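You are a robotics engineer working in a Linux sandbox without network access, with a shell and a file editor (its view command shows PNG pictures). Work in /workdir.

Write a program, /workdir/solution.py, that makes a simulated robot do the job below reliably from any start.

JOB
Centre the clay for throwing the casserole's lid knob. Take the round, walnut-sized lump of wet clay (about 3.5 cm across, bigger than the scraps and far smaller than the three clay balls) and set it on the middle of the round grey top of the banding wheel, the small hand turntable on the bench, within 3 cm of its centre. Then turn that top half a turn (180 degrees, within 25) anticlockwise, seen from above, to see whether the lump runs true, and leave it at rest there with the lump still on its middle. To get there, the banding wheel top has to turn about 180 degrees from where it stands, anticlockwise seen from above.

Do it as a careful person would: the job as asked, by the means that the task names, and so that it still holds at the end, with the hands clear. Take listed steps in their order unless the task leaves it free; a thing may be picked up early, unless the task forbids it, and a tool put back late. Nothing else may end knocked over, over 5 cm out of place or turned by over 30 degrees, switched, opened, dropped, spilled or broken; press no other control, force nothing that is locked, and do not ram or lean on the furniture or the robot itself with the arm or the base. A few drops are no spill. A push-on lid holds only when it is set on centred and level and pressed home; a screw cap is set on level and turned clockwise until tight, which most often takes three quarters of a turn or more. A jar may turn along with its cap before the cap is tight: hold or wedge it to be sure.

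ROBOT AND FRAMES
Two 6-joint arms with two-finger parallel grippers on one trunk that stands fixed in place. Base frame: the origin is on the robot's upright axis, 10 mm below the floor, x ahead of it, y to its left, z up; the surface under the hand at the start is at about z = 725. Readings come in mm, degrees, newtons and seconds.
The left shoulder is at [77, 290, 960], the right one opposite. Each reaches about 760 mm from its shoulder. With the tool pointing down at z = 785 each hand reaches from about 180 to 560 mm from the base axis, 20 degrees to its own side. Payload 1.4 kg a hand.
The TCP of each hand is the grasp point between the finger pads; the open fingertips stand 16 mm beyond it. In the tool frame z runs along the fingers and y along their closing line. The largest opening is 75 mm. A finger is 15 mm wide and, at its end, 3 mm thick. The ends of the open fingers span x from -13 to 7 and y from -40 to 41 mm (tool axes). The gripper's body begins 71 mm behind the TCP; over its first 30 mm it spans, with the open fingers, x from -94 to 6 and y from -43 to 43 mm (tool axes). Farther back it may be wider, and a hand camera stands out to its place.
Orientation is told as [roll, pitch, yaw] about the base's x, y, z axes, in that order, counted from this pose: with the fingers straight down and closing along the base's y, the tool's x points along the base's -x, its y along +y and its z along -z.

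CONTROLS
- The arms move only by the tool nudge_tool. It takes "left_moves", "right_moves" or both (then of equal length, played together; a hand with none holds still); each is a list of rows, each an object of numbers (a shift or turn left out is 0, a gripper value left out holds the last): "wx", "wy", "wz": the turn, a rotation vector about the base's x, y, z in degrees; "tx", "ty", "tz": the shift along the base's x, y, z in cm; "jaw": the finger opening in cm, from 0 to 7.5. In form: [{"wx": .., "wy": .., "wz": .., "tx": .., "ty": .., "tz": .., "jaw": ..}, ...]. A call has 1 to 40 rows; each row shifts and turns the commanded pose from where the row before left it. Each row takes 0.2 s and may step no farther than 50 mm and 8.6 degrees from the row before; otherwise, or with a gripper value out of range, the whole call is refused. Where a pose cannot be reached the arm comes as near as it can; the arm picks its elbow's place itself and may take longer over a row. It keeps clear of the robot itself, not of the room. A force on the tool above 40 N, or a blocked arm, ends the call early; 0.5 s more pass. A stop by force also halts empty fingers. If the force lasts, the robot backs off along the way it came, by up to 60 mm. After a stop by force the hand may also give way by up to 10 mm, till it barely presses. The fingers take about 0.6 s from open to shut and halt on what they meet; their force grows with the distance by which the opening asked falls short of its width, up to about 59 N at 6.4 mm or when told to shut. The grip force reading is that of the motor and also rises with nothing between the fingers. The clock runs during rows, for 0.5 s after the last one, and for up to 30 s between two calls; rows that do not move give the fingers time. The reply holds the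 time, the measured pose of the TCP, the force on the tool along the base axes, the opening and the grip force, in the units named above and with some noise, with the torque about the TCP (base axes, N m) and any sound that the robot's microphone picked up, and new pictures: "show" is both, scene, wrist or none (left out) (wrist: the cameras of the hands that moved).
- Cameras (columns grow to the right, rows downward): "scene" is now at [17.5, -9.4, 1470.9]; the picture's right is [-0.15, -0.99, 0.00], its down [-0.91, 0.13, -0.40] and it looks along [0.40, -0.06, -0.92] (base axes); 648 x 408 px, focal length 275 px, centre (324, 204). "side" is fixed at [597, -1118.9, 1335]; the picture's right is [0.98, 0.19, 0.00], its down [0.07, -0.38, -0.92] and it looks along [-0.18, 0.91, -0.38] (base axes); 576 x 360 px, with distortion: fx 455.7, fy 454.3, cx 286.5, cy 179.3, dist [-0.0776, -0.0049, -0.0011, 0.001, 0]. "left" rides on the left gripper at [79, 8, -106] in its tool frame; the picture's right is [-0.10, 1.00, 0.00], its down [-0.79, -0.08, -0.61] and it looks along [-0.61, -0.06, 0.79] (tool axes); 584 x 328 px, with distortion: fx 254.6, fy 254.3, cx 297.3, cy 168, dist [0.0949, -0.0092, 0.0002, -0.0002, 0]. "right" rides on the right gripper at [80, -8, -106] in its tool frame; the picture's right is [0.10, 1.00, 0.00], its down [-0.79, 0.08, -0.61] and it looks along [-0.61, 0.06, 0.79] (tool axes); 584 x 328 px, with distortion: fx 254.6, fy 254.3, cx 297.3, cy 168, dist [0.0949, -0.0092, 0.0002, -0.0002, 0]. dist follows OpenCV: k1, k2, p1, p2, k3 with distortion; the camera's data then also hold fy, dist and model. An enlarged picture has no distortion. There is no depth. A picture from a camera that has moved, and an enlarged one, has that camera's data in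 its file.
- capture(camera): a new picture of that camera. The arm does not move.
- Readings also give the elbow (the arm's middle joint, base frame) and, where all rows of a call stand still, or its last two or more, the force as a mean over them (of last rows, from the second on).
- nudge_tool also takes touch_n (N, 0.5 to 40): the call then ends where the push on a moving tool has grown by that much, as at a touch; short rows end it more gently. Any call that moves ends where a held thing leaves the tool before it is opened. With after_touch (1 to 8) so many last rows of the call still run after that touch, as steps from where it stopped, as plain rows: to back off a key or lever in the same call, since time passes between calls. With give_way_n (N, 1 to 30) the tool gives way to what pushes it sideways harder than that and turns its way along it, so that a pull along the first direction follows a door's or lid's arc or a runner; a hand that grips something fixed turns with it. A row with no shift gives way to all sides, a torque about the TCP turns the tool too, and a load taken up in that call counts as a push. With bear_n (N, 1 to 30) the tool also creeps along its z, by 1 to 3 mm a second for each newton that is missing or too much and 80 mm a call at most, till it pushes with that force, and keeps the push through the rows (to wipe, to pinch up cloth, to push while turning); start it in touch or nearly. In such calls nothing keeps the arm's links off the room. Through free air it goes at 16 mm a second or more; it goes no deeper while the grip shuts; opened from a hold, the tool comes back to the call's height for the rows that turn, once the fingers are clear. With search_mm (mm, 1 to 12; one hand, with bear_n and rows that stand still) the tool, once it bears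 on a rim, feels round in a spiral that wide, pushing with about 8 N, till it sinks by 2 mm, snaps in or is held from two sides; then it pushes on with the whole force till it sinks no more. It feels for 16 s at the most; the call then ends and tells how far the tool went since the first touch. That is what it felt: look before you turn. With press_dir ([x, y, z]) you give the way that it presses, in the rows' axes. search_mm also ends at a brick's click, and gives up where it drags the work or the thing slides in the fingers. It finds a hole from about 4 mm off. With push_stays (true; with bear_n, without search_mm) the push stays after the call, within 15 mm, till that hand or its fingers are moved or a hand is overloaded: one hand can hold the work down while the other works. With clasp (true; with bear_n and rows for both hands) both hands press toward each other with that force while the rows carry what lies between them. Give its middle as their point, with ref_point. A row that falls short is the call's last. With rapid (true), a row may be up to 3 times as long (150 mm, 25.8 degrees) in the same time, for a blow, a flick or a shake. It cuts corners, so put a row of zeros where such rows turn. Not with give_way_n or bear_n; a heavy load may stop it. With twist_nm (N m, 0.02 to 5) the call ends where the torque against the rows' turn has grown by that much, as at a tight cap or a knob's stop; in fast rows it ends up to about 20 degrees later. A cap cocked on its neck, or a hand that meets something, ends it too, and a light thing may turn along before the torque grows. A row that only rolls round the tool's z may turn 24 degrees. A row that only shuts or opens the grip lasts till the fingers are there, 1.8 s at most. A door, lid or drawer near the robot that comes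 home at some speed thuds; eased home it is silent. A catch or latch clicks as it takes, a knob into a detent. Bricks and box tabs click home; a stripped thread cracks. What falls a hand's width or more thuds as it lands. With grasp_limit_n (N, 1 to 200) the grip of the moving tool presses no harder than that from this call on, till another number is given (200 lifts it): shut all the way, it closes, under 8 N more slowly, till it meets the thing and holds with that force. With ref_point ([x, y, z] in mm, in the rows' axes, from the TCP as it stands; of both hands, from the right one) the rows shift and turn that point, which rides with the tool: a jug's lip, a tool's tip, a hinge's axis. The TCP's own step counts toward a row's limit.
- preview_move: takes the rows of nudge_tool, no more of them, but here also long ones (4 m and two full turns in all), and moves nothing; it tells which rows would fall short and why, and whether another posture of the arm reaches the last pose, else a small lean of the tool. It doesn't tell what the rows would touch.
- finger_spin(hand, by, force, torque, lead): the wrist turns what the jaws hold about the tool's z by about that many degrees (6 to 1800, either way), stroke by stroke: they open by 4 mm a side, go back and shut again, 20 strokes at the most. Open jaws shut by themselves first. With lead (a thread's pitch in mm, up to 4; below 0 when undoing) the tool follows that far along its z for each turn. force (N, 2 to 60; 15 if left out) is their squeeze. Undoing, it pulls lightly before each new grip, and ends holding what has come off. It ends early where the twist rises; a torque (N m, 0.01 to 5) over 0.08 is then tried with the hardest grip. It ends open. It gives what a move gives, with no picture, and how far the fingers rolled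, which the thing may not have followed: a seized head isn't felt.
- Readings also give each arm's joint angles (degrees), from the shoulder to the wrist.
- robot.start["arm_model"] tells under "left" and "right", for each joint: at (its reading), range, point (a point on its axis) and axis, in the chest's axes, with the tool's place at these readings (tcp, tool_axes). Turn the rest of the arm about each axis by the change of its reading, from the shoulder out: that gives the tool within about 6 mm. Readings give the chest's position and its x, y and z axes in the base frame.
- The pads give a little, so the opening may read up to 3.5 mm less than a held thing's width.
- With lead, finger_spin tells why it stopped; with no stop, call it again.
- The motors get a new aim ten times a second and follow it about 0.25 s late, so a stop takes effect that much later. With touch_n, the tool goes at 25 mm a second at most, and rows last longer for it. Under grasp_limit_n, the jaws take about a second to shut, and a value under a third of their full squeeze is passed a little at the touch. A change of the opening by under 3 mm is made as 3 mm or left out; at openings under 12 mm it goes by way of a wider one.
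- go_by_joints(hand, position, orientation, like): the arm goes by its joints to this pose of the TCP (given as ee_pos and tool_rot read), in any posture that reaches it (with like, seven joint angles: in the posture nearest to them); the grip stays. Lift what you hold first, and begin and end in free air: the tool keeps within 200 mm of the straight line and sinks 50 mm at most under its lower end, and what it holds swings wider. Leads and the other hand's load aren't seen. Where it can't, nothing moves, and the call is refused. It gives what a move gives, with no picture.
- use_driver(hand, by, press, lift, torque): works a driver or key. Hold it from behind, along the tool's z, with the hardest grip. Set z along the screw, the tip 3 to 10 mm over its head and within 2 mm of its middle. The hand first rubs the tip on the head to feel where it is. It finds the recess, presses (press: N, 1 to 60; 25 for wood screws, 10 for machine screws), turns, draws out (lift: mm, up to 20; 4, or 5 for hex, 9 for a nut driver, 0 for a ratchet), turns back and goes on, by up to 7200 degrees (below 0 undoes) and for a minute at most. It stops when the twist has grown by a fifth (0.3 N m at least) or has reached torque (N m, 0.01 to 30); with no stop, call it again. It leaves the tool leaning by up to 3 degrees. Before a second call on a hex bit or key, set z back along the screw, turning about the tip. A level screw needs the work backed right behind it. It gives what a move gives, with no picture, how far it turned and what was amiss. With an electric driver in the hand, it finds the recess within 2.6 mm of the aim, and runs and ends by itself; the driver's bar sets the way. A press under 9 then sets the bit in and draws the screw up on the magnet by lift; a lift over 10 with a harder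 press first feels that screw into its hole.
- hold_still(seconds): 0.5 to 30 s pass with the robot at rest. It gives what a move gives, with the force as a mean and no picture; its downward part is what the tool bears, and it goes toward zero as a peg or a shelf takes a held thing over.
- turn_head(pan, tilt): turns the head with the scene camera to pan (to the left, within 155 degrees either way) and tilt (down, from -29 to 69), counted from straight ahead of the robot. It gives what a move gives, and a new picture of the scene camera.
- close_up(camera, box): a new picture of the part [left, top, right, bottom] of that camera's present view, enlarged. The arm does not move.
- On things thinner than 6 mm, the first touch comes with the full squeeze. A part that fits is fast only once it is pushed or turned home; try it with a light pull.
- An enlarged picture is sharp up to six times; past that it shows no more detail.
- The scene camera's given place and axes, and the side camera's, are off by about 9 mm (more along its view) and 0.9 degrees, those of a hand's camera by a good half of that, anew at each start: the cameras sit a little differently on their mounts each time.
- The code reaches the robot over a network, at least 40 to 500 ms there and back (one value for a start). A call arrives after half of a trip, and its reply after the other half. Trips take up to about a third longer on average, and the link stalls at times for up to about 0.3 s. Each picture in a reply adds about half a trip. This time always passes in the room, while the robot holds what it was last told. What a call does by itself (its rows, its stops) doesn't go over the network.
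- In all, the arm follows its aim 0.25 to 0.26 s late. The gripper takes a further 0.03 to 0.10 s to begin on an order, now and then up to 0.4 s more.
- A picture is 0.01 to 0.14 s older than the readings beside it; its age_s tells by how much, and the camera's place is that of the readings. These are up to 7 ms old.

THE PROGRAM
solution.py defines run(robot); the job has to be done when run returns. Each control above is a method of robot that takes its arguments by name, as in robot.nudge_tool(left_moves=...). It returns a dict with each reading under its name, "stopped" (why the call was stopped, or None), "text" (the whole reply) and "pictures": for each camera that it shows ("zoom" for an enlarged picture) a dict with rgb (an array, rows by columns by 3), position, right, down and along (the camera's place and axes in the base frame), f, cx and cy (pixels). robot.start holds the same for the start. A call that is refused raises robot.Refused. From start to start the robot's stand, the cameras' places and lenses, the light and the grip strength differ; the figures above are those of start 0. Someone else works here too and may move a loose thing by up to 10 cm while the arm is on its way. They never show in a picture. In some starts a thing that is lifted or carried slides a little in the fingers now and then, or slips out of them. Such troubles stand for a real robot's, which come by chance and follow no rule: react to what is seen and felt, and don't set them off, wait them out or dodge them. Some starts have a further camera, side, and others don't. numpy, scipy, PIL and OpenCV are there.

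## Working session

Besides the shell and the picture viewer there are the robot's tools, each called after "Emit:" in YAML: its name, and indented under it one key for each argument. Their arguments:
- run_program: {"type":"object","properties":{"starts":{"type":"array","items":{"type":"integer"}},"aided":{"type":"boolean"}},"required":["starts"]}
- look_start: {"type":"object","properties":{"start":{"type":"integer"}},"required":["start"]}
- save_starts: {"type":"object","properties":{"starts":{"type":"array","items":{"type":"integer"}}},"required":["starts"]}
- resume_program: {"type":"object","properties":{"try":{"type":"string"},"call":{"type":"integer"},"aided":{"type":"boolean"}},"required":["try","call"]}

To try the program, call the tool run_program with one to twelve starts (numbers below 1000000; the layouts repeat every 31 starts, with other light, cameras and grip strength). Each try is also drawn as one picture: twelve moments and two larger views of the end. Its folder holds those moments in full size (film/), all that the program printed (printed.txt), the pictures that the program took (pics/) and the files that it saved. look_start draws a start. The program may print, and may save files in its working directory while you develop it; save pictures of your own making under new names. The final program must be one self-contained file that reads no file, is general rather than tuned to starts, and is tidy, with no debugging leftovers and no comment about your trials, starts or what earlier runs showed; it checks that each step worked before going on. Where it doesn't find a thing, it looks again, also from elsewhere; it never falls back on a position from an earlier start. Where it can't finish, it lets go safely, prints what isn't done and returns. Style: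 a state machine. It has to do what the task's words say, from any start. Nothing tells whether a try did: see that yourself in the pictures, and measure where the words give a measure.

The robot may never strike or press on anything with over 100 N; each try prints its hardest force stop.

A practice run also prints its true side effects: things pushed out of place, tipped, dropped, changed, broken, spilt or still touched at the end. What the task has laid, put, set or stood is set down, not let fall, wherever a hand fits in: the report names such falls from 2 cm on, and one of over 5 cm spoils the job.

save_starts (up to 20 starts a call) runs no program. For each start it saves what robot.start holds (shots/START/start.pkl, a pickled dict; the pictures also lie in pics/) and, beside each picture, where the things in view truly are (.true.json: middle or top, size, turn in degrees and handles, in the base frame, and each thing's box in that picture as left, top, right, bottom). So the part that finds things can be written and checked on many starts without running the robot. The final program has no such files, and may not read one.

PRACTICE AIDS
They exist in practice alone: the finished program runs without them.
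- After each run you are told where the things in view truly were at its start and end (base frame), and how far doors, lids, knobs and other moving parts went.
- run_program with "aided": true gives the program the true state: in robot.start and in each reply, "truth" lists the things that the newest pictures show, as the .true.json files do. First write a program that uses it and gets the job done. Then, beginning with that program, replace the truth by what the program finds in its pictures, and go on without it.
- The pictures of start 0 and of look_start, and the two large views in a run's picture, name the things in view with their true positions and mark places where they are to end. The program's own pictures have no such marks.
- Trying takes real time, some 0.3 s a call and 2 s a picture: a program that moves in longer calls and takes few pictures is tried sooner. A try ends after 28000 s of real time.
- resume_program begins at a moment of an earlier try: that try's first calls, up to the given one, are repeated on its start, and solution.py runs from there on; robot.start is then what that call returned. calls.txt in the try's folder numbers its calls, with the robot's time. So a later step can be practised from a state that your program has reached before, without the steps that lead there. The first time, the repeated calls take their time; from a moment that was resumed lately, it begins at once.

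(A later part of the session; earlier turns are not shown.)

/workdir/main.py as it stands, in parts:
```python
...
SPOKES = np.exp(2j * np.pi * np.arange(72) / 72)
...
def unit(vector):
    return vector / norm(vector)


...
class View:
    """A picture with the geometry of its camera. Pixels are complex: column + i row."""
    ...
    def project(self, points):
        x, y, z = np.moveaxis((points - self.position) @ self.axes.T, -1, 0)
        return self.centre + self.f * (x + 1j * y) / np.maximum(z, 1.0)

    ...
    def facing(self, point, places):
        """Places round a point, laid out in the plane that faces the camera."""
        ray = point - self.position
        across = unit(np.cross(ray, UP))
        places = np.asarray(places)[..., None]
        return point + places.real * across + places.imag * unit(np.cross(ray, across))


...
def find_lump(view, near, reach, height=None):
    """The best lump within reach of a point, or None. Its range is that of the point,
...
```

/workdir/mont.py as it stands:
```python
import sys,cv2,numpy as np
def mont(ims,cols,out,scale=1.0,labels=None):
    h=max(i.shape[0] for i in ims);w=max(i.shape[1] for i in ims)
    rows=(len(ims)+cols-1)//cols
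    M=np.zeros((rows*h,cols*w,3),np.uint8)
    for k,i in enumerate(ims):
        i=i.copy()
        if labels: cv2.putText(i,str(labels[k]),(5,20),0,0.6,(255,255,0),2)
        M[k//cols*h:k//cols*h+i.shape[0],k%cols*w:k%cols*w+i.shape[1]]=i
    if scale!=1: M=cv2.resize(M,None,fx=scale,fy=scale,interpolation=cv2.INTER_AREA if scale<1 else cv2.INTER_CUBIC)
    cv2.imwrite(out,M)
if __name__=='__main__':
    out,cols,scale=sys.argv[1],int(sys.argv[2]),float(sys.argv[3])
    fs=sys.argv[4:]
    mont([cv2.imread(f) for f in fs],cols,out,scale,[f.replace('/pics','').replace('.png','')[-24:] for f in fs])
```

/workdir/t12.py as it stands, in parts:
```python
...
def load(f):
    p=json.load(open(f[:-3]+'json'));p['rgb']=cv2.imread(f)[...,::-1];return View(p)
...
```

Emit:
run_program:
  starts: [1000,1001,1002,1003,1005,1006,1007,1008,1010,1012,1013,1014]

```text
start 1000: the program ran to its end; ended at 205 s after 183 calls; force stops 0; side effects: none; picture: runs/020_start1000/film.png
truly, at the start (base frame, mm): small clay lump middle [705.0, 196.0, 731.0]; banding wheel top [440.0, -163.0, 798.0], turned 167.0 degrees; banding wheel top middle [440.0, -163.0, 789.0], turned to -0.0 degrees (shut 0.0, open 360.0); banding wheel middle [440.0, -163.0, 742.0], turned 167.0 degrees; middle-sized clay ball middle [623.0, 17.0, 748.0]; muddy round sponge middle [592.0, 247.0, 728.0]; wet clay dab middle [563.0, 319.0, 730.0]; top bench drawer middle [450.0, -97.0, 576.0], slid to 0.0 (shut 0.0, open 360.0)
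truly, at the end (base frame, mm): small clay lump middle [705.0, 196.0, 731.0]; banding wheel top [440.0, -163.0, 798.0], turned 167.0 degrees; banding wheel top middle [440.0, -163.0, 789.0], turned to -0.0 degrees (shut 0.0, open 360.0); dry clay scrap middle [340.0, -508.0, 722.0], turned -93.0 degrees; plaster block middle [345.0, -610.0, 734.0], turned -93.0 degrees; kitchen scale tare button middle [536.0, -551.0, 736.0], slid to -0.0 (shut 0.0, open 2.0); muddy loop tool middle [344.0, -783.0, 724.0], turned -93.0 degrees; wet clay dab middle [563.0, 319.0, 730.0]; kitchen scale middle [621.0, -495.0, 726.0], turned -89.0 degrees; banding wheel middle [440.0, -163.0, 742.0], turned 167.0 degrees
truly, parts that move: banding wheel top turns from 0 (shut) to 360 (open) degrees: -0 at the start, -0 to -0 on the way, -0 at the end; top bench drawer slides from 0 (shut) to 360 (open) mm: 0 at the start, 0 to 0 on the way, 0 at the end; kitchen scale tare button slides from 0 (shut) to 2 (open) mm: -0 at the start, -0 to -0 on the way, -0 at the end
Setback in reach: from near by this does not look like the lump
Setback in reach: the lump is not where it was seen
Setback in reach: the lump is not where it was seen
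Setback in reach: the lump is not where it was seen
Setback in reach: the lump is not where it was seen
Setback in reach: from near by this does not look like the lump
Setback in reach: the lump is not where it was seen
Setback in reach: the lump is not where it was seen
Not done: the lump has not been set on the middle of the wheel.
Not done: the half turn; the top was last seen at 0 degrees.

start 1001: the program ran to its end; ended at 138 s after 102 calls; force stops 0; side effects: none; picture: runs/020_start1001/film.png
truly, at the start (base frame, mm): small clay lump middle [643.0, 201.0, 732.0]; banding wheel top [404.0, -176.0, 799.0], turned 171.0 degrees; banding wheel top middle [404.0, -176.0, 791.0], turned to -0.0 degrees (shut 0.0, open 360.0); banding wheel middle [404.0, -176.0, 743.0], turned 171.0 degrees; muddy round sponge middle [527.0, 244.0, 730.0]; middle-sized clay ball middle [574.0, 16.0, 749.0]; wet clay dab middle [493.0, 313.0, 731.0]; pointed wooden rib middle [588.0, 180.0, 721.0], turned -89.0 degrees; top bench drawer middle [409.0, -109.0, 578.0], slid to 0.0 (shut 0.0, open 360.0); small clay ball middle [692.0, -8.0, 746.0]
truly, at the end (base frame, mm): small clay lump middle [403.0, -183.0, 813.0]; banding wheel top [404.0, -176.0, 799.0], turned -12.0 degrees; banding wheel top middle [404.0, -176.0, 791.0], turned to 177.8 degrees (shut 0.0, open 360.0); dry clay scrap middle [327.0, -527.0, 724.0], turned -89.0 degrees; dry clay scrap middle [277.0, -527.0, 720.0], turned -89.0 degrees; plaster block middle [340.0, -628.0, 735.0], turned -89.0 degrees; wet clay dab middle [493.0, 313.0, 731.0]; kitchen scale middle [607.0, -494.0, 727.0], turned -85.0 degrees; banding wheel middle [404.0, -176.0, 743.0], turned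 171.0 degrees; muddy loop tool middle [350.0, -801.0, 726.0], turned -89.0 degrees; dry clay crumb middle [520.0, 502.0, 646.0], turned -69.0 degrees; muddy round sponge middle [527.0, 244.0, 730.0]; dry clay crumb middle [520.0, 532.0, 640.0], turned -89.0 degrees; dry clay crumb middle [537.0, 416.0, 640.0], turned -79.0 degrees
truly, parts that move: banding wheel top turns from 0 (shut) to 360 (open) degrees: -0 at the start, -0 to 177.8 on the way, 177.8 at the end; top bench drawer slides from 0 (shut) to 360 (open) mm: 0 at the start, 0 to 0 on the way, 0 at the end; kitchen scale tare button slides from 0 (shut) to 2 (open) mm: -0 at the start, -0 to -0 on the way, -0 at the end
The lump is 5 mm off the middle, the top at 178 degrees.
Done.

start 1002: the program ran to its end; ended at 117 s after 105 calls; force stops 0; side effects: none; picture: runs/020_start1002/film.png
truly, at the start (base frame, mm): small clay lump middle [616.0, 247.0, 724.0]; banding wheel top [405.0, -147.0, 791.0], turned 175.0 degrees; banding wheel top middle [405.0, -147.0, 783.0], turned to -0.0 degrees (shut 0.0, open 360.0); muddy round sponge middle [496.0, 281.0, 721.0]; wet clay dab middle [458.0, 348.0, 723.0]; banding wheel middle [405.0, -147.0, 735.0], turned 175.0 degrees; pointed wooden rib middle [562.0, 223.0, 713.0], turned -85.0 degrees; middle-sized clay ball middle [560.0, 58.0, 741.0]; square wooden rib middle [635.0, 340.0, 712.0], turned -85.0 degrees; dry clay scrap middle [662.0, 289.0, 716.0], turned 14.0 degrees; dry clay scrap middle [675.0, 274.0, 714.0], turned -62.0 degrees; wet clay scrap middle [671.0, 321.0, 715.0]; dry clay crumb middle [493.0, 454.0, 631.0], turned -75.0 degrees; wet clay scrap middle [686.0, 294.0, 719.0]; wet clay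 scrap middle [692.0, 270.0, 717.0]; top bench drawer middle [405.0, -80.0, 570.0], slid to 0.0 (shut 0.0, open 360.0)
truly, at the end (base frame, mm): small clay lump middle [407.0, -140.0, 805.0]; banding wheel top [405.0, -147.0, 791.0], turned 2.0 degrees; banding wheel top middle [405.0, -147.0, 783.0], turned to 187.4 degrees (shut 0.0, open 360.0); dry clay scrap middle [305.0, -506.0, 712.0], turned -85.0 degrees; dry clay scrap middle [355.0, -502.0, 715.0], turned -85.0 degrees; plaster block middle [375.0, -602.0, 727.0], turned -85.0 degrees; wet clay dab middle [458.0, 348.0, 723.0]; kitchen scale tare button middle [555.0, -516.0, 729.0], slid to -0.0 (shut 0.0, open 2.0); muddy round sponge middle [496.0, 281.0, 721.0]; muddy loop tool middle [399.0, -774.0, 717.0], turned -85.0 degrees; dry clay crumb middle [470.0, 538.0, 637.0], turned -65.0 degrees; dry clay crumb middle [468.0, 568.0, 632.0], turned -85.0 degrees; wet clay casserole middle [610.0, 624.0, 758.0]; dry clay crumb middle [493.0, 454.0, 631.0], turned -75.0 degrees; kitchen scale middle [631.0, -448.0, 719.0], turned -81.0 degrees; banding wheel middle [405.0, -147.0, 735.0], turned 175.0 degrees
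truly, parts that move: banding wheel top turns from 0 (shut) to 360 (open) degrees: -0 at the start, -0 to 187.4 on the way, 187.4 at the end; top bench drawer slides from 0 (shut) to 360 (open) mm: 0 at the start, 0 to 0 on the way, 0 at the end; kitchen scale tare button slides from 0 (shut) to 2 (open) mm: -0 at the start, -0 to -0 on the way, -0 at the end
The lump is 8 mm off the middle, the top at 187 degrees.
Done.

start 1003: the program ran to its end; ended at 132 s after 104 calls; force stops 0; side effects: none; picture: runs/020_start1003/film.png
truly, at the start (base frame, mm): small clay lump middle [680.0, 165.0, 719.0]; banding wheel top [415.0, -195.0, 786.0], turned 167.0 degrees; banding wheel top middle [415.0, -195.0, 778.0], turned to -0.0 degrees (shut 0.0, open 360.0); banding wheel middle [415.0, -195.0, 731.0], turned 167.0 degrees; muddy round sponge middle [567.0, 216.0, 717.0]; wet clay dab middle [538.0, 287.0, 718.0]; middle-sized clay ball middle [598.0, -14.0, 737.0]; pointed wooden rib middle [623.0, 148.0, 709.0], turned -93.0 degrees; top bench drawer middle [425.0, -128.0, 565.0], slid to 0.0 (shut 0.0, open 360.0)
truly, at the end (base frame, mm): small clay lump middle [410.0, -203.0, 800.0]; banding wheel top [415.0, -195.0, 786.0], turned -17.0 degrees; banding wheel top middle [415.0, -195.0, 778.0], turned to 176.7 degrees (shut 0.0, open 360.0); dry clay scrap middle [315.0, -539.0, 711.0], turned -93.0 degrees; plaster block middle [320.0, -641.0, 723.0], turned -93.0 degrees; kitchen scale tare button middle [511.0, -582.0, 725.0], slid to -0.0 (shut 0.0, open 2.0); kitchen scale middle [596.0, -526.0, 715.0], turned -89.0 degrees; wet clay dab middle [538.0, 287.0, 718.0]; banding wheel middle [415.0, -195.0, 731.0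], turned 167.0 degrees; muddy loop tool middle [319.0, -814.0, 713.0], turned -93.0 degrees
truly, parts that move: banding wheel top turns from 0 (shut) to 360 (open) degrees: -0 at the start, -0.6 to 176.7 on the way, 176.7 at the end; top bench drawer slides from 0 (shut) to 360 (open) mm: 0 at the start, 0 to 0 on the way, 0 at the end; kitchen scale tare button slides from 0 (shut) to 2 (open) mm: -0 at the start, -0 to -0 on the way, -0 at the end; middle bench drawer slides from 0 (shut) to 360 (open) mm: 0 at the start, 0 to 0 on the way, 0 at the end
The lump is 8 mm off the middle, the top at 177 degrees.
Done.

start 1005: the program ran to its end; ended at 120 s after 104 calls; force stops 0; side effects: none; picture: runs/020_start1005/film.png
truly, at the start (base frame, mm): small clay lump middle [646.0, 244.0, 733.0]; banding wheel top [402.0, -131.0, 801.0], turned 170.0 degrees; banding wheel top middle [402.0, -131.0, 792.0], turned to -0.0 degrees (shut 0.0, open 360.0); banding wheel middle [402.0, -131.0, 745.0], turned 170.0 degrees; muddy round sponge middle [530.0, 287.0, 731.0]; wet clay dab middle [497.0, 357.0, 733.0]; pointed wooden rib middle [590.0, 224.0, 723.0], turned -90.0 degrees; middle-sized clay ball middle [575.0, 60.0, 751.0]; top bench drawer middle [408.0, -64.0, 579.0], slid to 0.0 (shut 0.0, open 360.0); square wooden rib middle [673.0, 334.0, 722.0], turned -90.0 degrees; dry clay scrap middle [695.0, 281.0, 726.0], turned 9.0 degrees; dry clay scrap middle [707.0, 265.0, 724.0], turned -66.0 degrees
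truly, at the end (base frame, mm): small clay lump middle [398.0, -129.0, 814.0]; banding wheel top [402.0, -131.0, 801.0], turned -12.0 degrees; banding wheel top middle [402.0, -131.0, 792.0], turned to 177.9 degrees (shut 0.0, open 360.0); plaster block middle [334.0, -583.0, 737.0], turned -90.0 degrees; kitchen scale tare button middle [521.0, -512.0, 739.0], slid to -0.0 (shut 0.0, open 2.0); wet clay dab middle [497.0, 357.0, 733.0]; muddy loop tool middle [344.0, -755.0, 727.0], turned -90.0 degrees; muddy round sponge middle [530.0, 287.0, 731.0]; kitchen scale middle [603.0, -451.0, 729.0], turned -86.0 degrees; dry clay crumb middle [525.0, 546.0, 647.0], turned -70.0 degrees; dry clay crumb middle [541.0, 460.0, 641.0], turned -80.0 degrees; dry clay crumb middle [525.0, 576.0, 642.0], turned -90.0 degrees
truly, parts that move: banding wheel top turns from 0 (shut) to 360 (open) degrees: -0 at the start, -0 to 177.9 on the way, 177.9 at the end; top bench drawer slides from 0 (shut) to 360 (open) mm: 0 at the start, 0 to 0 on the way, 0 at the end; kitchen scale tare button slides from 0 (shut) to 2 (open) mm: -0 at the start, -0 to -0 on the way, -0 at the end
The lump is 6 mm off the middle, the top at 178 degrees.
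Done.

start 1006: the program ran to its end; ended at 132 s after 116 calls; force stops 0; side effects: none; picture: runs/020_start1006/film.png
truly, at the start (base frame, mm): small clay lump middle [675.0, 222.0, 730.0]; banding wheel top [431.0, -153.0, 797.0], turned 170.0 degrees; banding wheel top middle [431.0, -153.0, 789.0], turned to -0.0 degrees (shut 0.0, open 360.0); banding wheel middle [431.0, -153.0, 741.0], turned 170.0 degrees; wet clay dab middle [526.0, 336.0, 729.0]; muddy round sponge middle [559.0, 266.0, 727.0]; pointed wooden rib middle [620.0, 202.0, 719.0], turned -90.0 degrees; middle-sized clay ball middle [604.0, 38.0, 747.0]; top bench drawer middle [437.0, -86.0, 576.0], slid to 0.0 (shut 0.0, open 360.0)
truly, at the end (base frame, mm): small clay lump middle [427.0, -159.0, 811.0]; banding wheel top [431.0, -153.0, 797.0], turned -11.0 degrees; banding wheel top middle [431.0, -153.0, 789.0], turned to 178.5 degrees (shut 0.0, open 360.0); dry clay scrap middle [351.0, -503.0, 721.0], turned -90.0 degrees; plaster block middle [362.0, -604.0, 733.0], turned -90.0 degrees; kitchen scale tare button middle [549.0, -533.0, 735.0], slid to -0.0 (shut 0.0, open 2.0); wet clay dab middle [526.0, 336.0, 729.0]; muddy loop tool middle [371.0, -777.0, 723.0], turned -90.0 degrees; muddy round sponge middle [559.0, 266.0, 727.0]; kitchen scale middle [631.0, -473.0, 725.0], turned -86.0 degrees; dry clay crumb middle [555.0, 524.0, 643.0], turned -70.0 degrees
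truly, parts that move: banding wheel top turns from 0 (shut) to 360 (open) degrees: -0 at the start, -0 to 178.6 on the way, 178.5 at the end; top bench drawer slides from 0 (shut) to 360 (open) mm: 0 at the start, 0 to 0 on the way, 0 at the end; kitchen scale tare button slides from 0 (shut) to 2 (open) mm: -0 at the start, -0 to -0 on the way, -0 at the end; middle bench drawer slides from 0 (shut) to 360 (open) mm: 0 at the start, 0 to 0 on the way, 0 at the end
The lump is 7 mm off the middle, the top at 179 degrees.
Done.

start 1007: the program ran to its end; ended at 164 s after 153 calls; force stops 0; side effects: none; picture: runs/020_start1007/film.png
truly, at the start (base frame, mm): small clay lump middle [647.0, 186.0, 725.0]; banding wheel top [401.0, -187.0, 793.0], turned 170.0 degrees; banding wheel top middle [401.0, -187.0, 784.0], turned to -0.0 degrees (shut 0.0, open 360.0); banding wheel middle [401.0, -187.0, 737.0], turned 170.0 degrees; middle-sized clay ball middle [575.0, 3.0, 743.0]; muddy round sponge middle [532.0, 231.0, 723.0]; small clay ball middle [692.0, -23.0, 740.0]; wet clay dab middle [499.0, 301.0, 725.0]
truly, at the end (base frame, mm): small clay lump middle [405.0, -193.0, 806.0]; banding wheel top [401.0, -187.0, 793.0], turned -12.0 degrees; banding wheel top middle [401.0, -187.0, 784.0], turned to 178.5 degrees (shut 0.0, open 360.0); dry clay scrap middle [319.0, -536.0, 717.0], turned -90.0 degrees; plaster block middle [329.0, -638.0, 729.0], turned -90.0 degrees; kitchen scale tare button middle [517.0, -568.0, 731.0], slid to -0.0 (shut 0.0, open 2.0); wet clay dab middle [499.0, 301.0, 725.0]; kitchen scale middle [599.0, -508.0, 721.0], turned -86.0 degrees; banding wheel middle [401.0, -187.0, 737.0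], turned 170.0 degrees; muddy loop tool middle [337.0, -811.0, 719.0], turned -90.0 degrees; dry clay crumb middle [529.0, 489.0, 639.0], turned -70.0 degrees; dry clay crumb middle [529.0, 519.0, 634.0], turned -90.0 degrees
truly, parts that move: banding wheel top turns from 0 (shut) to 360 (open) degrees: -0 at the start, -4.3 to 178.5 on the way, 178.5 at the end; kitchen scale tare button slides from 0 (shut) to 2 (open) mm: -0 at the start, -0 to -0 on the way, -0 at the end; top bench drawer slides from 0 (shut) to 360 (open) mm: 0 at the start, 0 to 0 on the way, 0 at the end
The lump is 5 mm off the middle, the top at 178 degrees.
Done.

start 1008: the program ran to its end; ended at 118 s after 106 calls; force stops 0; side effects: none; picture: runs/020_start1008/film.png
truly, at the start (base frame, mm): small clay lump middle [648.0, 204.0, 723.0]; banding wheel top [395.0, -165.0, 790.0], turned 169.0 degrees; banding wheel top middle [395.0, -165.0, 782.0], turned to -0.0 degrees (shut 0.0, open 360.0); banding wheel middle [395.0, -165.0, 734.0], turned 169.0 degrees; muddy round sponge middle [533.0, 250.0, 721.0]; wet clay dab middle [502.0, 321.0, 722.0]; pointed wooden rib middle [592.0, 185.0, 712.0], turned -91.0 degrees; middle-sized clay ball middle [572.0, 22.0, 740.0]; top bench drawer middle [403.0, -98.0, 569.0], slid to 0.0 (shut 0.0, open 360.0); square wooden rib middle [677.0, 294.0, 712.0], turned -91.0 degrees; dry clay scrap middle [699.0, 240.0, 716.0], turned 8.0 degrees; small clay ball middle [689.0, -7.0, 737.0]; dry clay scrap middle [710.0, 224.0, 714.0], turned -68.0 degrees; wet clay scrap middle [711.0, 271.0, 714.0]; wet clay scrap middle [723.0, 243.0, 718.0]; wet clay scrap middle [726.0, 218.0, 717.0]
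truly, at the end (base frame, mm): small clay lump middle [394.0, -166.0, 804.0]; banding wheel top [395.0, -165.0, 790.0], turned -12.0 degrees; banding wheel top middle [395.0, -165.0, 782.0], turned to 179.7 degrees (shut 0.0, open 360.0); dry clay scrap middle [307.0, -513.0, 715.0], turned -91.0 degrees; plaster block middle [316.0, -615.0, 726.0], turned -91.0 degrees; kitchen scale tare button middle [505.0, -548.0, 728.0], slid to -0.0 (shut 0.0, open 2.0); wet clay dab middle [502.0, 321.0, 722.0]; kitchen scale middle [588.0, -489.0, 718.0], turned -87.0 degrees; muddy loop tool middle [321.0, -788.0, 717.0], turned -91.0 degrees; muddy round sponge middle [533.0, 250.0, 721.0]; banding wheel middle [395.0, -165.0, 734.0], turned 169.0 degrees; dry clay crumb middle [535.0, 509.0, 637.0], turned -71.0 degrees
truly, parts that move: banding wheel top turns from 0 (shut) to 360 (open) degrees: -0 at the start, -0 to 179.7 on the way, 179.7 at the end; top bench drawer slides from 0 (shut) to 360 (open) mm: 0 at the start, 0 to 0 on the way, 0 at the end; kitchen scale tare button slides from 0 (shut) to 2 (open) mm: -0 at the start, -0 to -0 on the way, -0 at the end
The lump is 3 mm off the middle, the top at 180 degrees.
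Done.

start 1010: the program ran to its end; ended at 134 s after 109 calls; force stops 0; side effects: none; picture: runs/020_start1010/film.png
truly, at the start (base frame, mm): small clay lump middle [685.0, 227.0, 726.0]; banding wheel top [464.0, -162.0, 793.0], turned 174.0 degrees; banding wheel top middle [464.0, -162.0, 785.0], turned to -0.0 degrees (shut 0.0, open 360.0); banding wheel middle [464.0, -162.0, 737.0], turned 174.0 degrees; wet clay dab middle [529.0, 331.0, 725.0]; muddy round sponge middle [566.0, 263.0, 724.0]; pointed wooden rib middle [630.0, 203.0, 715.0], turned -86.0 degrees; middle-sized clay ball middle [625.0, 39.0, 743.0]; top bench drawer middle [466.0, -95.0, 572.0], slid to 0.0 (shut 0.0, open 360.0)
truly, at the end (base frame, mm): small clay lump middle [462.0, -155.0, 807.0]; banding wheel top [464.0, -162.0, 793.0], turned -8.0 degrees; banding wheel top middle [464.0, -162.0, 785.0], turned to 178.2 degrees (shut 0.0, open 360.0); dry clay scrap middle [356.0, -520.0, 714.0], turned -86.0 degrees; dry clay scrap middle [406.0, -516.0, 718.0], turned -86.0 degrees; plaster block middle [423.0, -617.0, 729.0], turned -86.0 degrees; wet clay dab middle [529.0, 331.0, 725.0]; kitchen scale tare button middle [606.0, -535.0, 731.0], slid to -0.0 (shut 0.0, open 2.0); muddy loop tool middle [443.0, -789.0, 720.0], turned -86.0 degrees; muddy round sponge middle [566.0, 263.0, 724.0]; dry clay crumb middle [546.0, 521.0, 640.0], turned -66.0 degrees
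truly, parts that move: banding wheel top turns from 0 (shut) to 360 (open) degrees: -0 at the start, -0 to 178.5 on the way, 178.2 at the end; top bench drawer slides from 0 (shut) to 360 (open) mm: 0 at the start, 0 to 0 on the way, 0 at the end; kitchen scale tare button slides from 0 (shut) to 2 (open) mm: -0 at the start, -0 to -0 on the way, -0 at the end; middle bench drawer slides from 0 (shut) to 360 (open) mm: 0 at the start, 0 to 0 on the way, 0 at the end
The lump is 9 mm off the middle, the top at 178 degrees.
Done.

start 1012: the program ran to its end; ended at 189 s after 119 calls; force stops 0; side effects: none; picture: runs/020_start1012/film.png
truly, at the start (base frame, mm): small clay lump middle [342.0, 624.0, 719.0]; banding wheel top [414.0, 183.0, 786.0], turned -148.0 degrees; banding wheel top middle [414.0, 183.0, 778.0], turned to -0.0 degrees (shut 0.0, open 360.0); middle-sized clay ball middle [413.0, 440.0, 737.0]; banding wheel middle [414.0, 183.0, 731.0], turned -148.0 degrees; small clay ball middle [517.0, 500.0, 734.0]; pointed wooden rib middle [314.0, 571.0, 709.0], turned -48.0 degrees; muddy round sponge middle [227.0, 578.0, 717.0]; wet clay dab middle [155.0, 608.0, 718.0]; dry clay scrap middle [554.0, -163.0, 708.0], turned -48.0 degrees; dry clay scrap middle [591.0, -130.0, 711.0], turned -48.0 degrees; dry clay scrap middle [373.0, 681.0, 710.0], turned -24.0 degrees; dry clay scrap middle [354.0, 685.0, 712.0], turned 52.0 degrees; long wooden rib middle [439.0, 664.0, 710.0], turned -48.0 degrees; wet clay scrap middle [389.0, 688.0, 713.0]; wet clay scrap middle [369.0, 704.0, 715.0]
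truly, at the end (base frame, mm): small clay lump middle [405.0, 181.0, 800.0]; banding wheel top [414.0, 183.0, 786.0], turned 30.0 degrees; banding wheel top middle [414.0, 183.0, 778.0], turned to 177.6 degrees (shut 0.0, open 360.0); middle-sized clay ball middle [413.0, 440.0, 737.0]; pointed wooden rib middle [314.0, 571.0, 709.0], turned -48.0 degrees; muddy round sponge middle [227.0, 578.0, 717.0]; small clay ball middle [517.0, 500.0, 734.0]; wet clay dab middle [155.0, 608.0, 718.0]; dry clay scrap middle [354.0, 685.0, 712.0], turned 52.0 degrees; dry clay scrap middle [373.0, 681.0, 710.0], turned -24.0 degrees; wet clay scrap middle [389.0, 688.0, 713.0]; wet clay scrap middle [369.0, 704.0, 715.0]; long wooden rib middle [439.0, 664.0, 710.0], turned -48.0 degrees; square wooden rib middle [301.0, 709.0, 708.0], turned -48.0 degrees; wet clay scrap middle [342.0, 716.0, 710.0]; dry clay scrap middle [356.0, 719.0, 710.0], turned -57.0 degrees
truly, parts that move: banding wheel top turns from 0 (shut) to 360 (open) degrees: -0 at the start, -0.5 to 177.9 on the way, 177.6 at the end; top bench drawer slides from 0 (shut) to 360 (open) mm: 0 at the start, 0 to 0 on the way, 0 at the end; kitchen scale tare button slides from 0 (shut) to 2 (open) mm: -0 at the start, -0 to -0 on the way, -0 at the end; middle bench drawer slides from 0 (shut) to 360 (open) mm: 0 at the start, 0 to 0 on the way, 0 at the end
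The lump is 10 mm off the middle, the top at 178 degrees.
Done.

start 1013: the program ran to its end; ended at 129 s after 100 calls; force stops 0; side effects: none; picture: runs/020_start1013/film.png
truly, at the start (base frame, mm): small clay lump middle [692.0, 157.0, 721.0]; banding wheel top [437.0, -210.0, 788.0], turned 168.0 degrees; banding wheel top middle [437.0, -210.0, 780.0], turned to -0.0 degrees (shut 0.0, open 360.0); banding wheel middle [437.0, -210.0, 732.0], turned 168.0 degrees; middle-sized clay ball middle [615.0, -25.0, 738.0]; muddy round sponge middle [577.0, 204.0, 719.0]; wet clay dab middle [547.0, 275.0, 720.0]; top bench drawer middle [445.0, -144.0, 567.0], slid to 0.0 (shut 0.0, open 360.0); pointed wooden rib middle [636.0, 138.0, 710.0], turned -92.0 degrees; small clay ball middle [732.0, -54.0, 735.0]
truly, at the end (base frame, mm): small clay lump middle [443.0, -218.0, 802.0]; banding wheel top [437.0, -210.0, 788.0], turned -13.0 degrees; banding wheel top middle [437.0, -210.0, 780.0], turned to 178.8 degrees (shut 0.0, open 360.0); dry clay scrap middle [296.0, -556.0, 709.0], turned -92.0 degrees; dry clay scrap middle [346.0, -557.0, 713.0], turned -92.0 degrees; plaster block middle [354.0, -659.0, 724.0], turned -92.0 degrees; kitchen scale tare button middle [543.0, -594.0, 726.0], slid to -0.0 (shut 0.0, open 2.0); banding wheel middle [437.0, -210.0, 732.0], turned 168.0 degrees; wet clay dab middle [547.0, 275.0, 720.0]; kitchen scale middle [627.0, -536.0, 716.0], turned -88.0 degrees; muddy loop tool middle [358.0, -832.0, 714.0], turned -92.0 degrees
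truly, parts that move: banding wheel top turns from 0 (shut) to 360 (open) degrees: -0 at the start, -0 to 178.8 on the way, 178.8 at the end; top bench drawer slides from 0 (shut) to 360 (open) mm: 0 at the start, 0 to 0 on the way, 0 at the end; kitchen scale tare button slides from 0 (shut) to 2 (open) mm: -0 at the start, -0 to -0 on the way, -0 at the end; middle bench drawer slides from 0 (shut) to 360 (open) mm: 0 at the start, 0 to 0 on the way, 0 at the end
The lump is 8 mm off the middle, the top at 179 degrees.
Done.

start 1014: the program ran to its end; ended at 138 s after 103 calls; force stops 0; side effects: none; picture: runs/020_start1014/film.png
truly, at the start (base frame, mm): small clay lump middle [653.0, 199.0, 733.0]; banding wheel top [382.0, -157.0, 801.0], turned 166.0 degrees; banding wheel top middle [382.0, -157.0, 792.0], turned to -0.0 degrees (shut 0.0, open 360.0); banding wheel middle [382.0, -157.0, 745.0], turned 166.0 degrees; middle-sized clay ball middle [568.0, 21.0, 751.0]; muddy round sponge middle [540.0, 251.0, 731.0]; wet clay dab middle [512.0, 323.0, 732.0]; top bench drawer middle [393.0, -91.0, 579.0], slid to 0.0 (shut 0.0, open 360.0); pointed wooden rib middle [596.0, 183.0, 723.0], turned -94.0 degrees; small clay ball middle [683.0, -13.0, 748.0]
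truly, at the end (base frame, mm): small clay lump middle [383.0, -163.0, 814.0]; banding wheel top [382.0, -157.0, 801.0], turned -16.0 degrees; banding wheel top middle [382.0, -157.0, 792.0], turned to 177.8 degrees (shut 0.0, open 360.0); plaster block middle [280.0, -602.0, 737.0], turned -94.0 degrees; kitchen scale tare button middle [472.0, -545.0, 739.0], slid to -0.0 (shut 0.0, open 2.0); wet clay dab middle [512.0, 323.0, 732.0]; kitchen scale middle [558.0, -490.0, 729.0], turned -90.0 degrees; muddy loop tool middle [277.0, -775.0, 727.0], turned -94.0 degrees; muddy round sponge middle [540.0, 251.0, 731.0]; banding wheel middle [382.0, -157.0, 745.0], turned 166.0 degrees; dry clay crumb middle [555.0, 509.0, 647.0], turned -74.0 degrees; red glaze brush middle [534.0, -723.0, 726.0], turned -14.0 degrees
truly, parts that move: banding wheel top turns from 0 (shut) to 360 (open) degrees: -0 at the start, -0 to 177.8 on the way, 177.8 at the end; top bench drawer slides from 0 (shut) to 360 (open) mm: 0 at the start, 0 to 0 on the way, 0 at the end; kitchen scale tare button slides from 0 (shut) to 2 (open) mm: -0 at the start, -0 to -0 on the way, -0 at the end
The lump is 4 mm off the middle, the top at 178 degrees.
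Done.
```

```bash
cd /workdir && python sm.py 020 | sed 's/|TURN.*//' | cut -c1-700; grep -v 'None$' runs/020_start1000/dbg.txt | head -24 | cut -c1-150; python mont.py v/a.png 3 0.7 $(ls runs/020_start1000/pics/*zoom.png | sed -n '8,11p') $(ls runs/020_start1012/pics/*zoom.png | sed -n '1p') runs/020_start1012/pics/000_scene.png
```

```text
start1000 |SURV W0.66 L1.65 L1.71 |REAC L1.56 L1.54 L- L- L1.30 c6 |RECO |SURV W0.66 0° L1.62 L1.77 |REAC L1.58 L- L- L- L- |RECO |SURV W0.67 0° L1.47 L1.73 |REAC L1.44 L- L- L- L- |RECO |SURV W0.65 0° L1.55 L1.77 |REAC L1.52 L- L- L- L- |RECO |SURV W0.66 0° L1.67 L1.74 |REAC L1.65 L- L- L- L- |RECO |SURV W0.66 0° L1.48 L1.75 |REAC L1.57 L- L1.31 L- L- L1.48 |RECO |SURV W0.66 0° L1.38 L1.69 |REAC L1.68 L- L- L- L- |RECO |SURV W0.68 0° L1.50 L1.79 |REAC L1.60 L- L- L- L- |RECO |GIVE
start1001 |SURV W0.65 L1.85 L1.90 |REAC L1.85 L2.00 L2.11 |GRAS lrest(-8,1,1)ln31 L1.68 miss(1,-1,-6)c3 w33 |CARR W0.47 |SET_ lrest(5,2,9)ln33 |SURV W0.65 0° L2.39 
start1002 |SURV W0.63 L1.80 |REAC L1.77 L1.89 L2.11 |GRAS lrest(-8,-2,-4)ln24 L1.91 miss(10,1,-3)c1 w33 |CARR W0.52 |SET_ lrest(7,-2,-2)ln24 |SURV W0.59 19° L2.44 
start1003 |SURV W0.69 L1.65 L1.71 |REAC L1.67 L1.74 L1.96 |GRAS lrest(-8,2,-1)ln42 L1.85 miss(5,-5,-4)c4 w33 |CARR W0.54 |SET_ lrest(3,5,9)ln43 |SURV W0.65 359° L2.28 
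start1005 |SURV W0.63 L1.68 |REAC L1.62 L1.90 L2.18 |GRAS lrest(-7,1,2)ln28 L1.77 miss(4,-1,-8)c3 w33 |CARR W0.31 |SET_ lrest(6,1,8)ln29 |SURV W0.59 0° L2.50 
start1006 |SURV W0.65 L1.62 |REAC L1.67 L1.97 L2.17 |GRAS lrest(-6,1,-2)ln37 L1.68 miss(-0,-2,-5)c2 lrest(-8,-0,-5)ln37 L1.72 miss(10,0,-6)c4 w33 |CARR W0.45 |SET_ lrest(2,4,16)ln36 |SURV W0.61 0° L2.28 
start1007 |SURV W0.53 L1.57 L1.56 |REAC L1.83 L1.90 L2.03 |GRAS lrest(-9,2,-8)ln32 L1.67 miss(17,-4,-2)c4 lrest(-9,2,-3)ln32 L1.98 miss(13,-4,-2)c6 lrest(-9,2,-2)ln32 L1.84 miss(8,-5,-4)c6 w32 |CARR W0.47 |SET_ lrest(4,1,-5)ln33 |SURV W0.57 356° L2.27 
start1008 |SURV W0.56 L1.61 L1.90 |REAC L1.58 L2.02 L2.12 |GRAS lrest(-10,-1,-8)ln29 L1.85 miss(10,3,-4)c2 w33 |CARR W0.32 |SET_ lrest(2,-0,3)ln29 |SURV W0.57 0° L2.31 
start1010 |SURV W0.62 L1.67 |REAC L1.80 L1.90 L2.18 |GRAS lrest(-9,0,-3)ln36 L1.81 miss(9,-2,-3)c2 w33 |CARR W0.40 |SET_ lrest(10,1,2)ln38 |SURV W0.57 3° L2.24 
start1012 |SURV W0.64 L1.85 |REAC L1.71 L1.87 L2.01 |GRAS lrest(-7,-3,-9)ln22 L1.90 miss(9,4,-4)c1 w34 |CARR W0.43 |SET_ lrest(7,3,-1)ln23 |SURV W0.61 0° L2.37 
start1013 |SURV W0.55 L1.40 L1.65 |REAC L1.80 L1.83 L1.82 |GRAS lrest(-8,-2,3)ln44 L1.49 miss(3,-0,-8)c6 w32 |CARR W0.57 |SET_ lrest(5,-0,9)ln45 |SURV W0.48 0° L2.38 
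start1014 |SURV W0.64 L1.76 |REAC L1.82 L1.89 L2.11 |GRAS lrest(-7,-1,0)ln33 L1.56 miss(1,-0,-5)c1 w33 |CARR W0.43 |SET_ lrest(7,3,10)ln34 |SURV W0.67 0° L2.51 
== survey
   2.3 l 8 pos [ 305.3  476.8 1020. ] err [-1.4 -2.5  5.2] lean 8.3 w 75.0 Fz -5.0    
   4.8 r 9 pos [ 303.9 -479.8 1015. ] err [-2.8 -0.5  0.2] lean 8.2 w 75.0 Fz -4.0    
   find_wheel near [ 433.  -148.4  806. ] -> ('0.66', array([ 442.8, -156.3,  777. ]), array([0.5, 1. ]))
   turn_between 0.0 1.00
   find_lump near [660.   0. 710.] -> ('1.65', array([718.7, 204.1, 710.9]), 16.6)
   find_lump near [660. 280. 710.] -> ('1.71', array([718.3, 206.9, 710.9]), 16.4)
== plan
== reach
   15.1 l 13 pos [621.  224.1 814. ] err [ 1.7  3.2 -1.9] lean 46.3 w 62.0 Fz 1.4    
   find_lump near [718.3 206.9 710.9] -> ('1.56', array([725.8, 181.2, 731.7]), 16.1)
   locate_lump [737.4 178.8 724.2] 0.57
   16.9 l 3 pos [709.6 187.7 803.5] err [1.8 3.6 5.3] lean 55.4 w 62.0 Fz 3.1    
   find_lump near [737.4 178.8 724.2] -> ('1.54', array([738.7, 182.1, 724.9]), 15.4)
   locate_lump [750.6 180.6 717.8] 1.54
   18.6 l 2 pos [741.8 185.  760.5] err [3.1 2.4 2.7] lean 55.3 w 62.0 Fz 3.5    
   locate_lump [750.6 180.6 717.8] 1.54
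   20.5 l 1 pos [726.5 186.3 752.9] err [  0.6   1.4 -10.9] lean 54.2 w 62.0 Fz -3.6    
   find_lump near [750.6 180.6 717.8] -> ('1.30', array([753.5, 176.3, 735.4]), 17.2)
   locate_lump [724.  184.1 737.3] 6.50
== recover
== relax
   23.6 l 2 pos [729.4 187.2 756.8] err [3.  1.  4.3] lean 54.5 w 62.0 Fz 2.4    
   24.5 l 1 pos [729.4 187.1 756.9] err [3.  0.9 4.4] lean 54.5 w 62.0 Fz 3.2    
```

View /workdir/v/a.png

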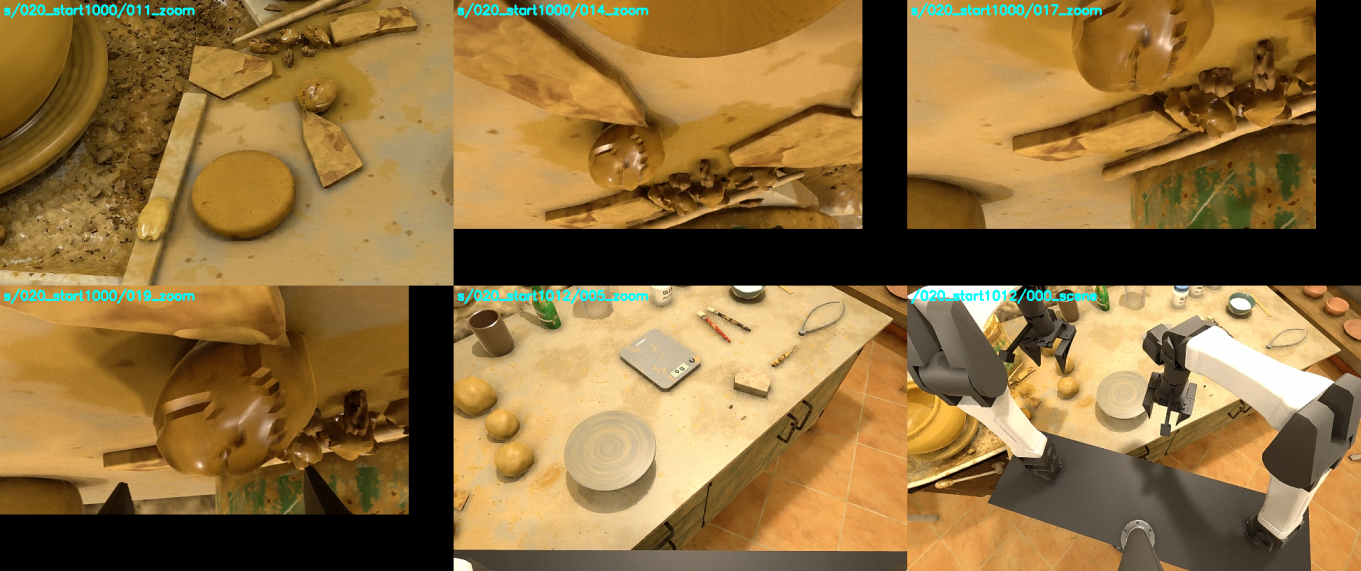

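```bash
cd /workdir && cat > ov.py <<'E'
from main import *
import json,glob,pickle,sys
from mont import mont
np.set_printoptions(precision=0,suppress=True)
ims=[]
for a in sys.argv[2:]:
    d='runs/'+a;log=pickle.load(open(d+'/log.pkl','rb'));zs=sorted(glob.glob(d+'/pics/*_zoom.png'));k=-1;st='';n=0
    for t,r in log:
        if t in('survey','reach','grasp','carry'): st=t
        if t=='close_up': k+=1
        if t=='find_lump' and st!='survey' and n<int(sys.argv[1]):
            n+=1;f=zs[k];p=json.load(open(f[:-3]+'json'));im=cv2.imread(f);p['rgb']=im[...,::-1];v=View(p)
            if r:
                for q in v.project(v.facing(r[1],r[2]*SPOKES)): cv2.circle(im,(int(q.real),int(q.imag)),1,(255,0,0),-1)
            print(f[-12:],p['f'],p['cx'],p['cy'],v.position,r and (round(r[0],2),r[1],round(r[2],1),norm(r[1]-v.position).round()))
            ims.append(im)
mont(ims,3,'v/a.png',0.7)
E
python ov.py 9 020_start1000
```

```text
014_zoom.png 673.8 303.8 420.2 [493. 249. 830.] (np.float64(1.56), array([726., 181., 732.]), np.float64(16.1), np.float64(262.0))
017_zoom.png 660.2 327.0 420.6 [582. 218. 799.] (np.float64(1.54), array([739., 182., 725.]), np.float64(15.4), np.float64(177.0))
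019_zoom.png 549.1 312.4 336.8 [614. 215. 756.] None
020_zoom.png 412.2 306.6 262.5 [614. 215. 756.] None
022_zoom.png 595.3 302.3 306.2 [598. 217. 751.] (np.float64(1.3), array([753., 176., 735.]), np.float64(17.2), np.float64(161.0))
042_zoom.png 692.5 306.8 441.1 [487. 248. 828.] (np.float64(1.58), array([727., 181., 732.]), np.float64(16.0), np.float64(267.0))
044_zoom.png 660.4 331.9 420.7 [584. 217. 799.] None
045_zoom.png 498.6 321.0 317.6 [584. 217. 799.] None
047_zoom.png 588.3 332.5 374.8 [603. 214. 794.] None
```

View /workdir/v/a.png

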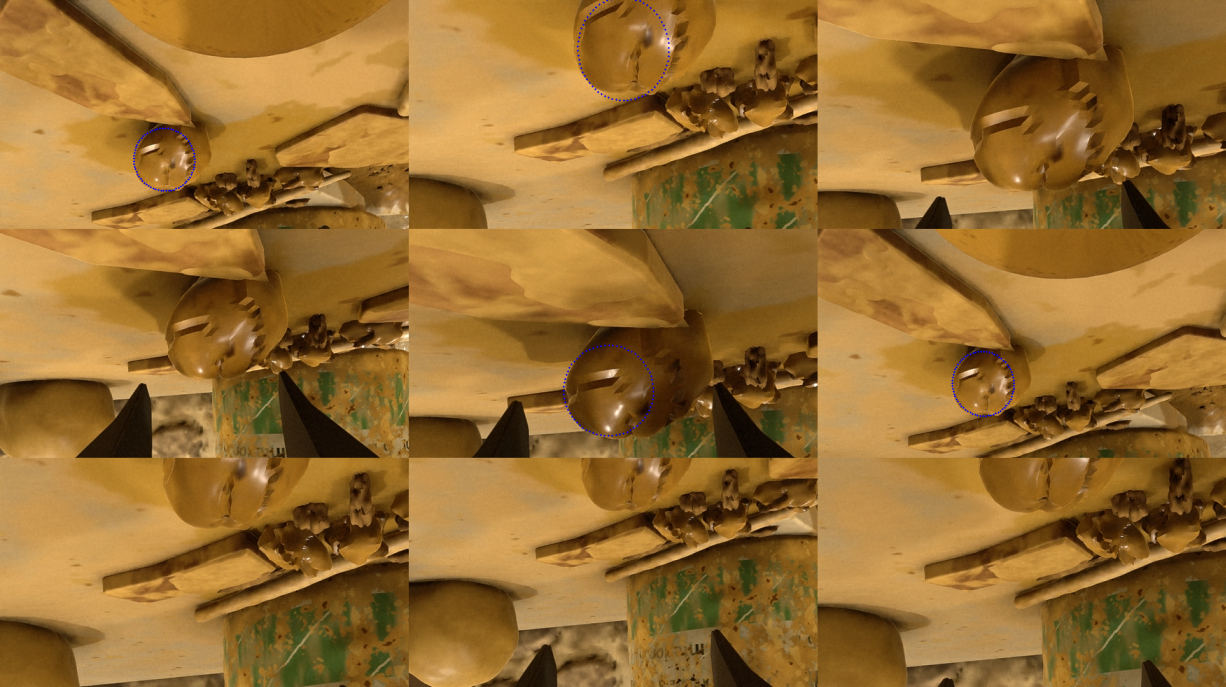

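```bash
cd /workdir && cat > t16.py <<'E'
from main import *
import json,glob,pickle,sys
from multiprocessing import Pool
cv2.setNumThreads(1)
C=[]
for d in sorted(sum([glob.glob(f'runs/{r}_start*') for r in sys.argv[1:]],[])):
    if d.endswith('012_start27'): continue
    log=pickle.load(open(d+'/log.pkl','rb'));zs=sorted(glob.glob(d+'/pics/*_zoom.png'));k=-1;st='';first=True
    for t,r in log:
        if t in('survey','reach','grasp','carry'):
            st=t
            if t=='survey': best=0
            if t=='reach': cur=[]
            if t=='carry' and first: C+=[c+(L,) for c in cur];first=False
        if t=='close_up': k+=1
        if t=='find_lump' and st=='survey' and r and r[0]>best: best,L=r[0],r[1]
        if t=='find_lump' and st!='survey': cur.append((zs[k],min(len(cur),3),L))
        if t=='locate_lump': L=r[0]
    if d.endswith('020_start1000'):
        C+=[(d+f'/pics/{n}_zoom.png',i,np.array(p),np.array([700.,190,738])) for n,i,p in(('014',0,[718,207,711.]),('019',2,[750,180,718.]),('022',2,[750,180,718.]))]
def job(c):
    f,i,near,L=c;p=json.load(open(f[:-3]+'json'));p['rgb']=cv2.imread(f)[...,::-1];v=View(p);o=[]
    for s in(1,.8):
        l=find_lump(v,v.position+s*(near-v.position),85 if i==0 else 36)
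        o+=[l.score,l.radius*norm(L-v.position)/norm(l.centre-v.position)] if l else [0,np.nan]
    return [i,np.degrees(np.arcsin(unit(v.position-L)[2]))]+o
R=np.array(Pool(8).map(job,C));np.set_printoptions(precision=2,suppress=True,linewidth=200)
B=np.where(R[:,4]>R[:,2],R[:,5],R[:,3])
for i in range(4):
  for lo,hi in((0,15),(15,25),(25,33),(33,40),(40,90)):
    m=(R[:,0]==i)&(R[:,1]>=lo)&(R[:,1]<hi)
    if m.any(): print(i,lo,hi,'n',m.sum(),'score %.2f min %.2f r %.1f sd %.1f | .8: %.2f r %.1f sd %.1f | best r %.1f sd %.1f'%(R[m,2].mean(),R[m,2].min(),np.nanmean(R[m,3]),np.nanstd(R[m,3]),R[m,4].mean(),np.nanmean(R[m,5]),np.nanstd(R[m,5]),np.nanmean(B[m]),np.nanstd(B[m])))
for c,r in zip(C,R):
    if not 15.3<r[3]<19.5: print(c[0][5:],r)
E
OMP_NUM_THREADS=1 python t16.py 012 013 018 019 020; python -c "
import pickle;s=pickle.load(open('shots/0/start.pkl','rb'));print(s['arm_model']['left']['range'],s['arm_model']['left']['at'])"
```

```text
0 15 25 n 1 score 1.67 min 1.67 r 14.6 sd 0.0 | .8: 1.44 r 16.4 sd 0.0 | best r 14.6 sd 0.0
0 25 33 n 12 score 1.71 min 1.39 r 17.1 sd 0.6 | .8: 1.24 r 18.2 sd 0.6 | best r 17.3 sd 0.5
0 33 40 n 17 score 1.73 min 1.32 r 16.7 sd 0.5 | .8: 0.88 r 18.3 sd 0.7 | best r 16.7 sd 0.5
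0 40 90 n 7 score 1.77 min 1.52 r 16.5 sd 0.4 | .8: 1.32 r 18.3 sd 1.0 | best r 16.5 sd 0.4
1 25 33 n 1 score 1.83 min 1.83 r 17.5 sd 0.0 | .8: 1.52 r 18.8 sd 0.0 | best r 17.5 sd 0.0
1 33 40 n 14 score 1.87 min 1.68 r 17.0 sd 0.4 | .8: 1.05 r 18.1 sd 0.7 | best r 17.0 sd 0.4
1 40 90 n 21 score 1.91 min 1.74 r 16.7 sd 0.4 | .8: 1.46 r 18.1 sd 0.5 | best r 16.7 sd 0.4
2 0 15 n 2 score 0.67 min 0.00 r 11.3 sd 0.0 | .8: 1.55 r 14.6 sd 0.2 | best r 14.6 sd 0.2
2 25 33 n 10 score 2.04 min 1.82 r 17.2 sd 0.7 | .8: 1.50 r 18.7 sd 0.8 | best r 17.2 sd 0.7
2 33 40 n 15 score 2.08 min 1.91 r 17.0 sd 0.5 | .8: 1.65 r 18.6 sd 0.4 | best r 17.0 sd 0.5
2 40 90 n 11 score 2.08 min 1.88 r 16.7 sd 0.6 | .8: 1.80 r 18.3 sd 0.7 | best r 16.7 sd 0.6
3 0 15 n 4 score 1.72 min 1.49 r 14.8 sd 0.4 | .8: 0.68 r 20.0 sd 1.5 | best r 14.8 sd 0.4
3 15 25 n 18 score 1.70 min 1.40 r 16.3 sd 0.5 | .8: 1.02 r 19.9 sd 1.2 | best r 16.3 sd 0.5
3 25 33 n 19 score 2.01 min 1.72 r 16.3 sd 0.6 | .8: 1.45 r 19.7 sd 1.9 | best r 16.3 sd 0.6
3 33 40 n 4 score 2.22 min 2.15 r 15.7 sd 0.3 | .8: 1.74 r 17.9 sd 0.6 | best r 15.7 sd 0.3
012_start30/pics/036_zoom.png [ 3.   12.14  1.71 14.35  0.     nan]
018_start306/pics/038_zoom.png [ 3.   33.88  2.15 15.26  1.8  17.47]
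019_start3/pics/059_zoom.png [ 3.   14.85  1.83 15.29  1.32 21.48]
020_start1000/pics/014_zoom.png [ 0.   23.15  1.67 14.6   1.44 16.42]
020_start1000/pics/019_zoom.png [ 2.   11.63  0.     nan  1.56 14.79]
020_start1000/pics/022_zoom.png [ 2.    6.82  1.34 11.32  1.55 14.48]
020_start1001/pics/040_zoom.png [ 3.   23.72  1.68 15.23  1.41 18.84]
020_start1003/pics/040_zoom.png [ 3.   11.95  1.85 15.21  1.4  18.5 ]
020_start1013/pics/037_zoom.png [ 3.   12.31  1.49 14.5   0.     nan]
[[-148.0, 173.0], [-88.0, 118.0], [0.0, 0.0], [2.0, 175.0], [-88.0, 88.0], [2.0, 178.0], [-118.0, 118.0]] [30.88, 15.22, 0.0, 84.9, 79.66, 89.55, 30.66]
```

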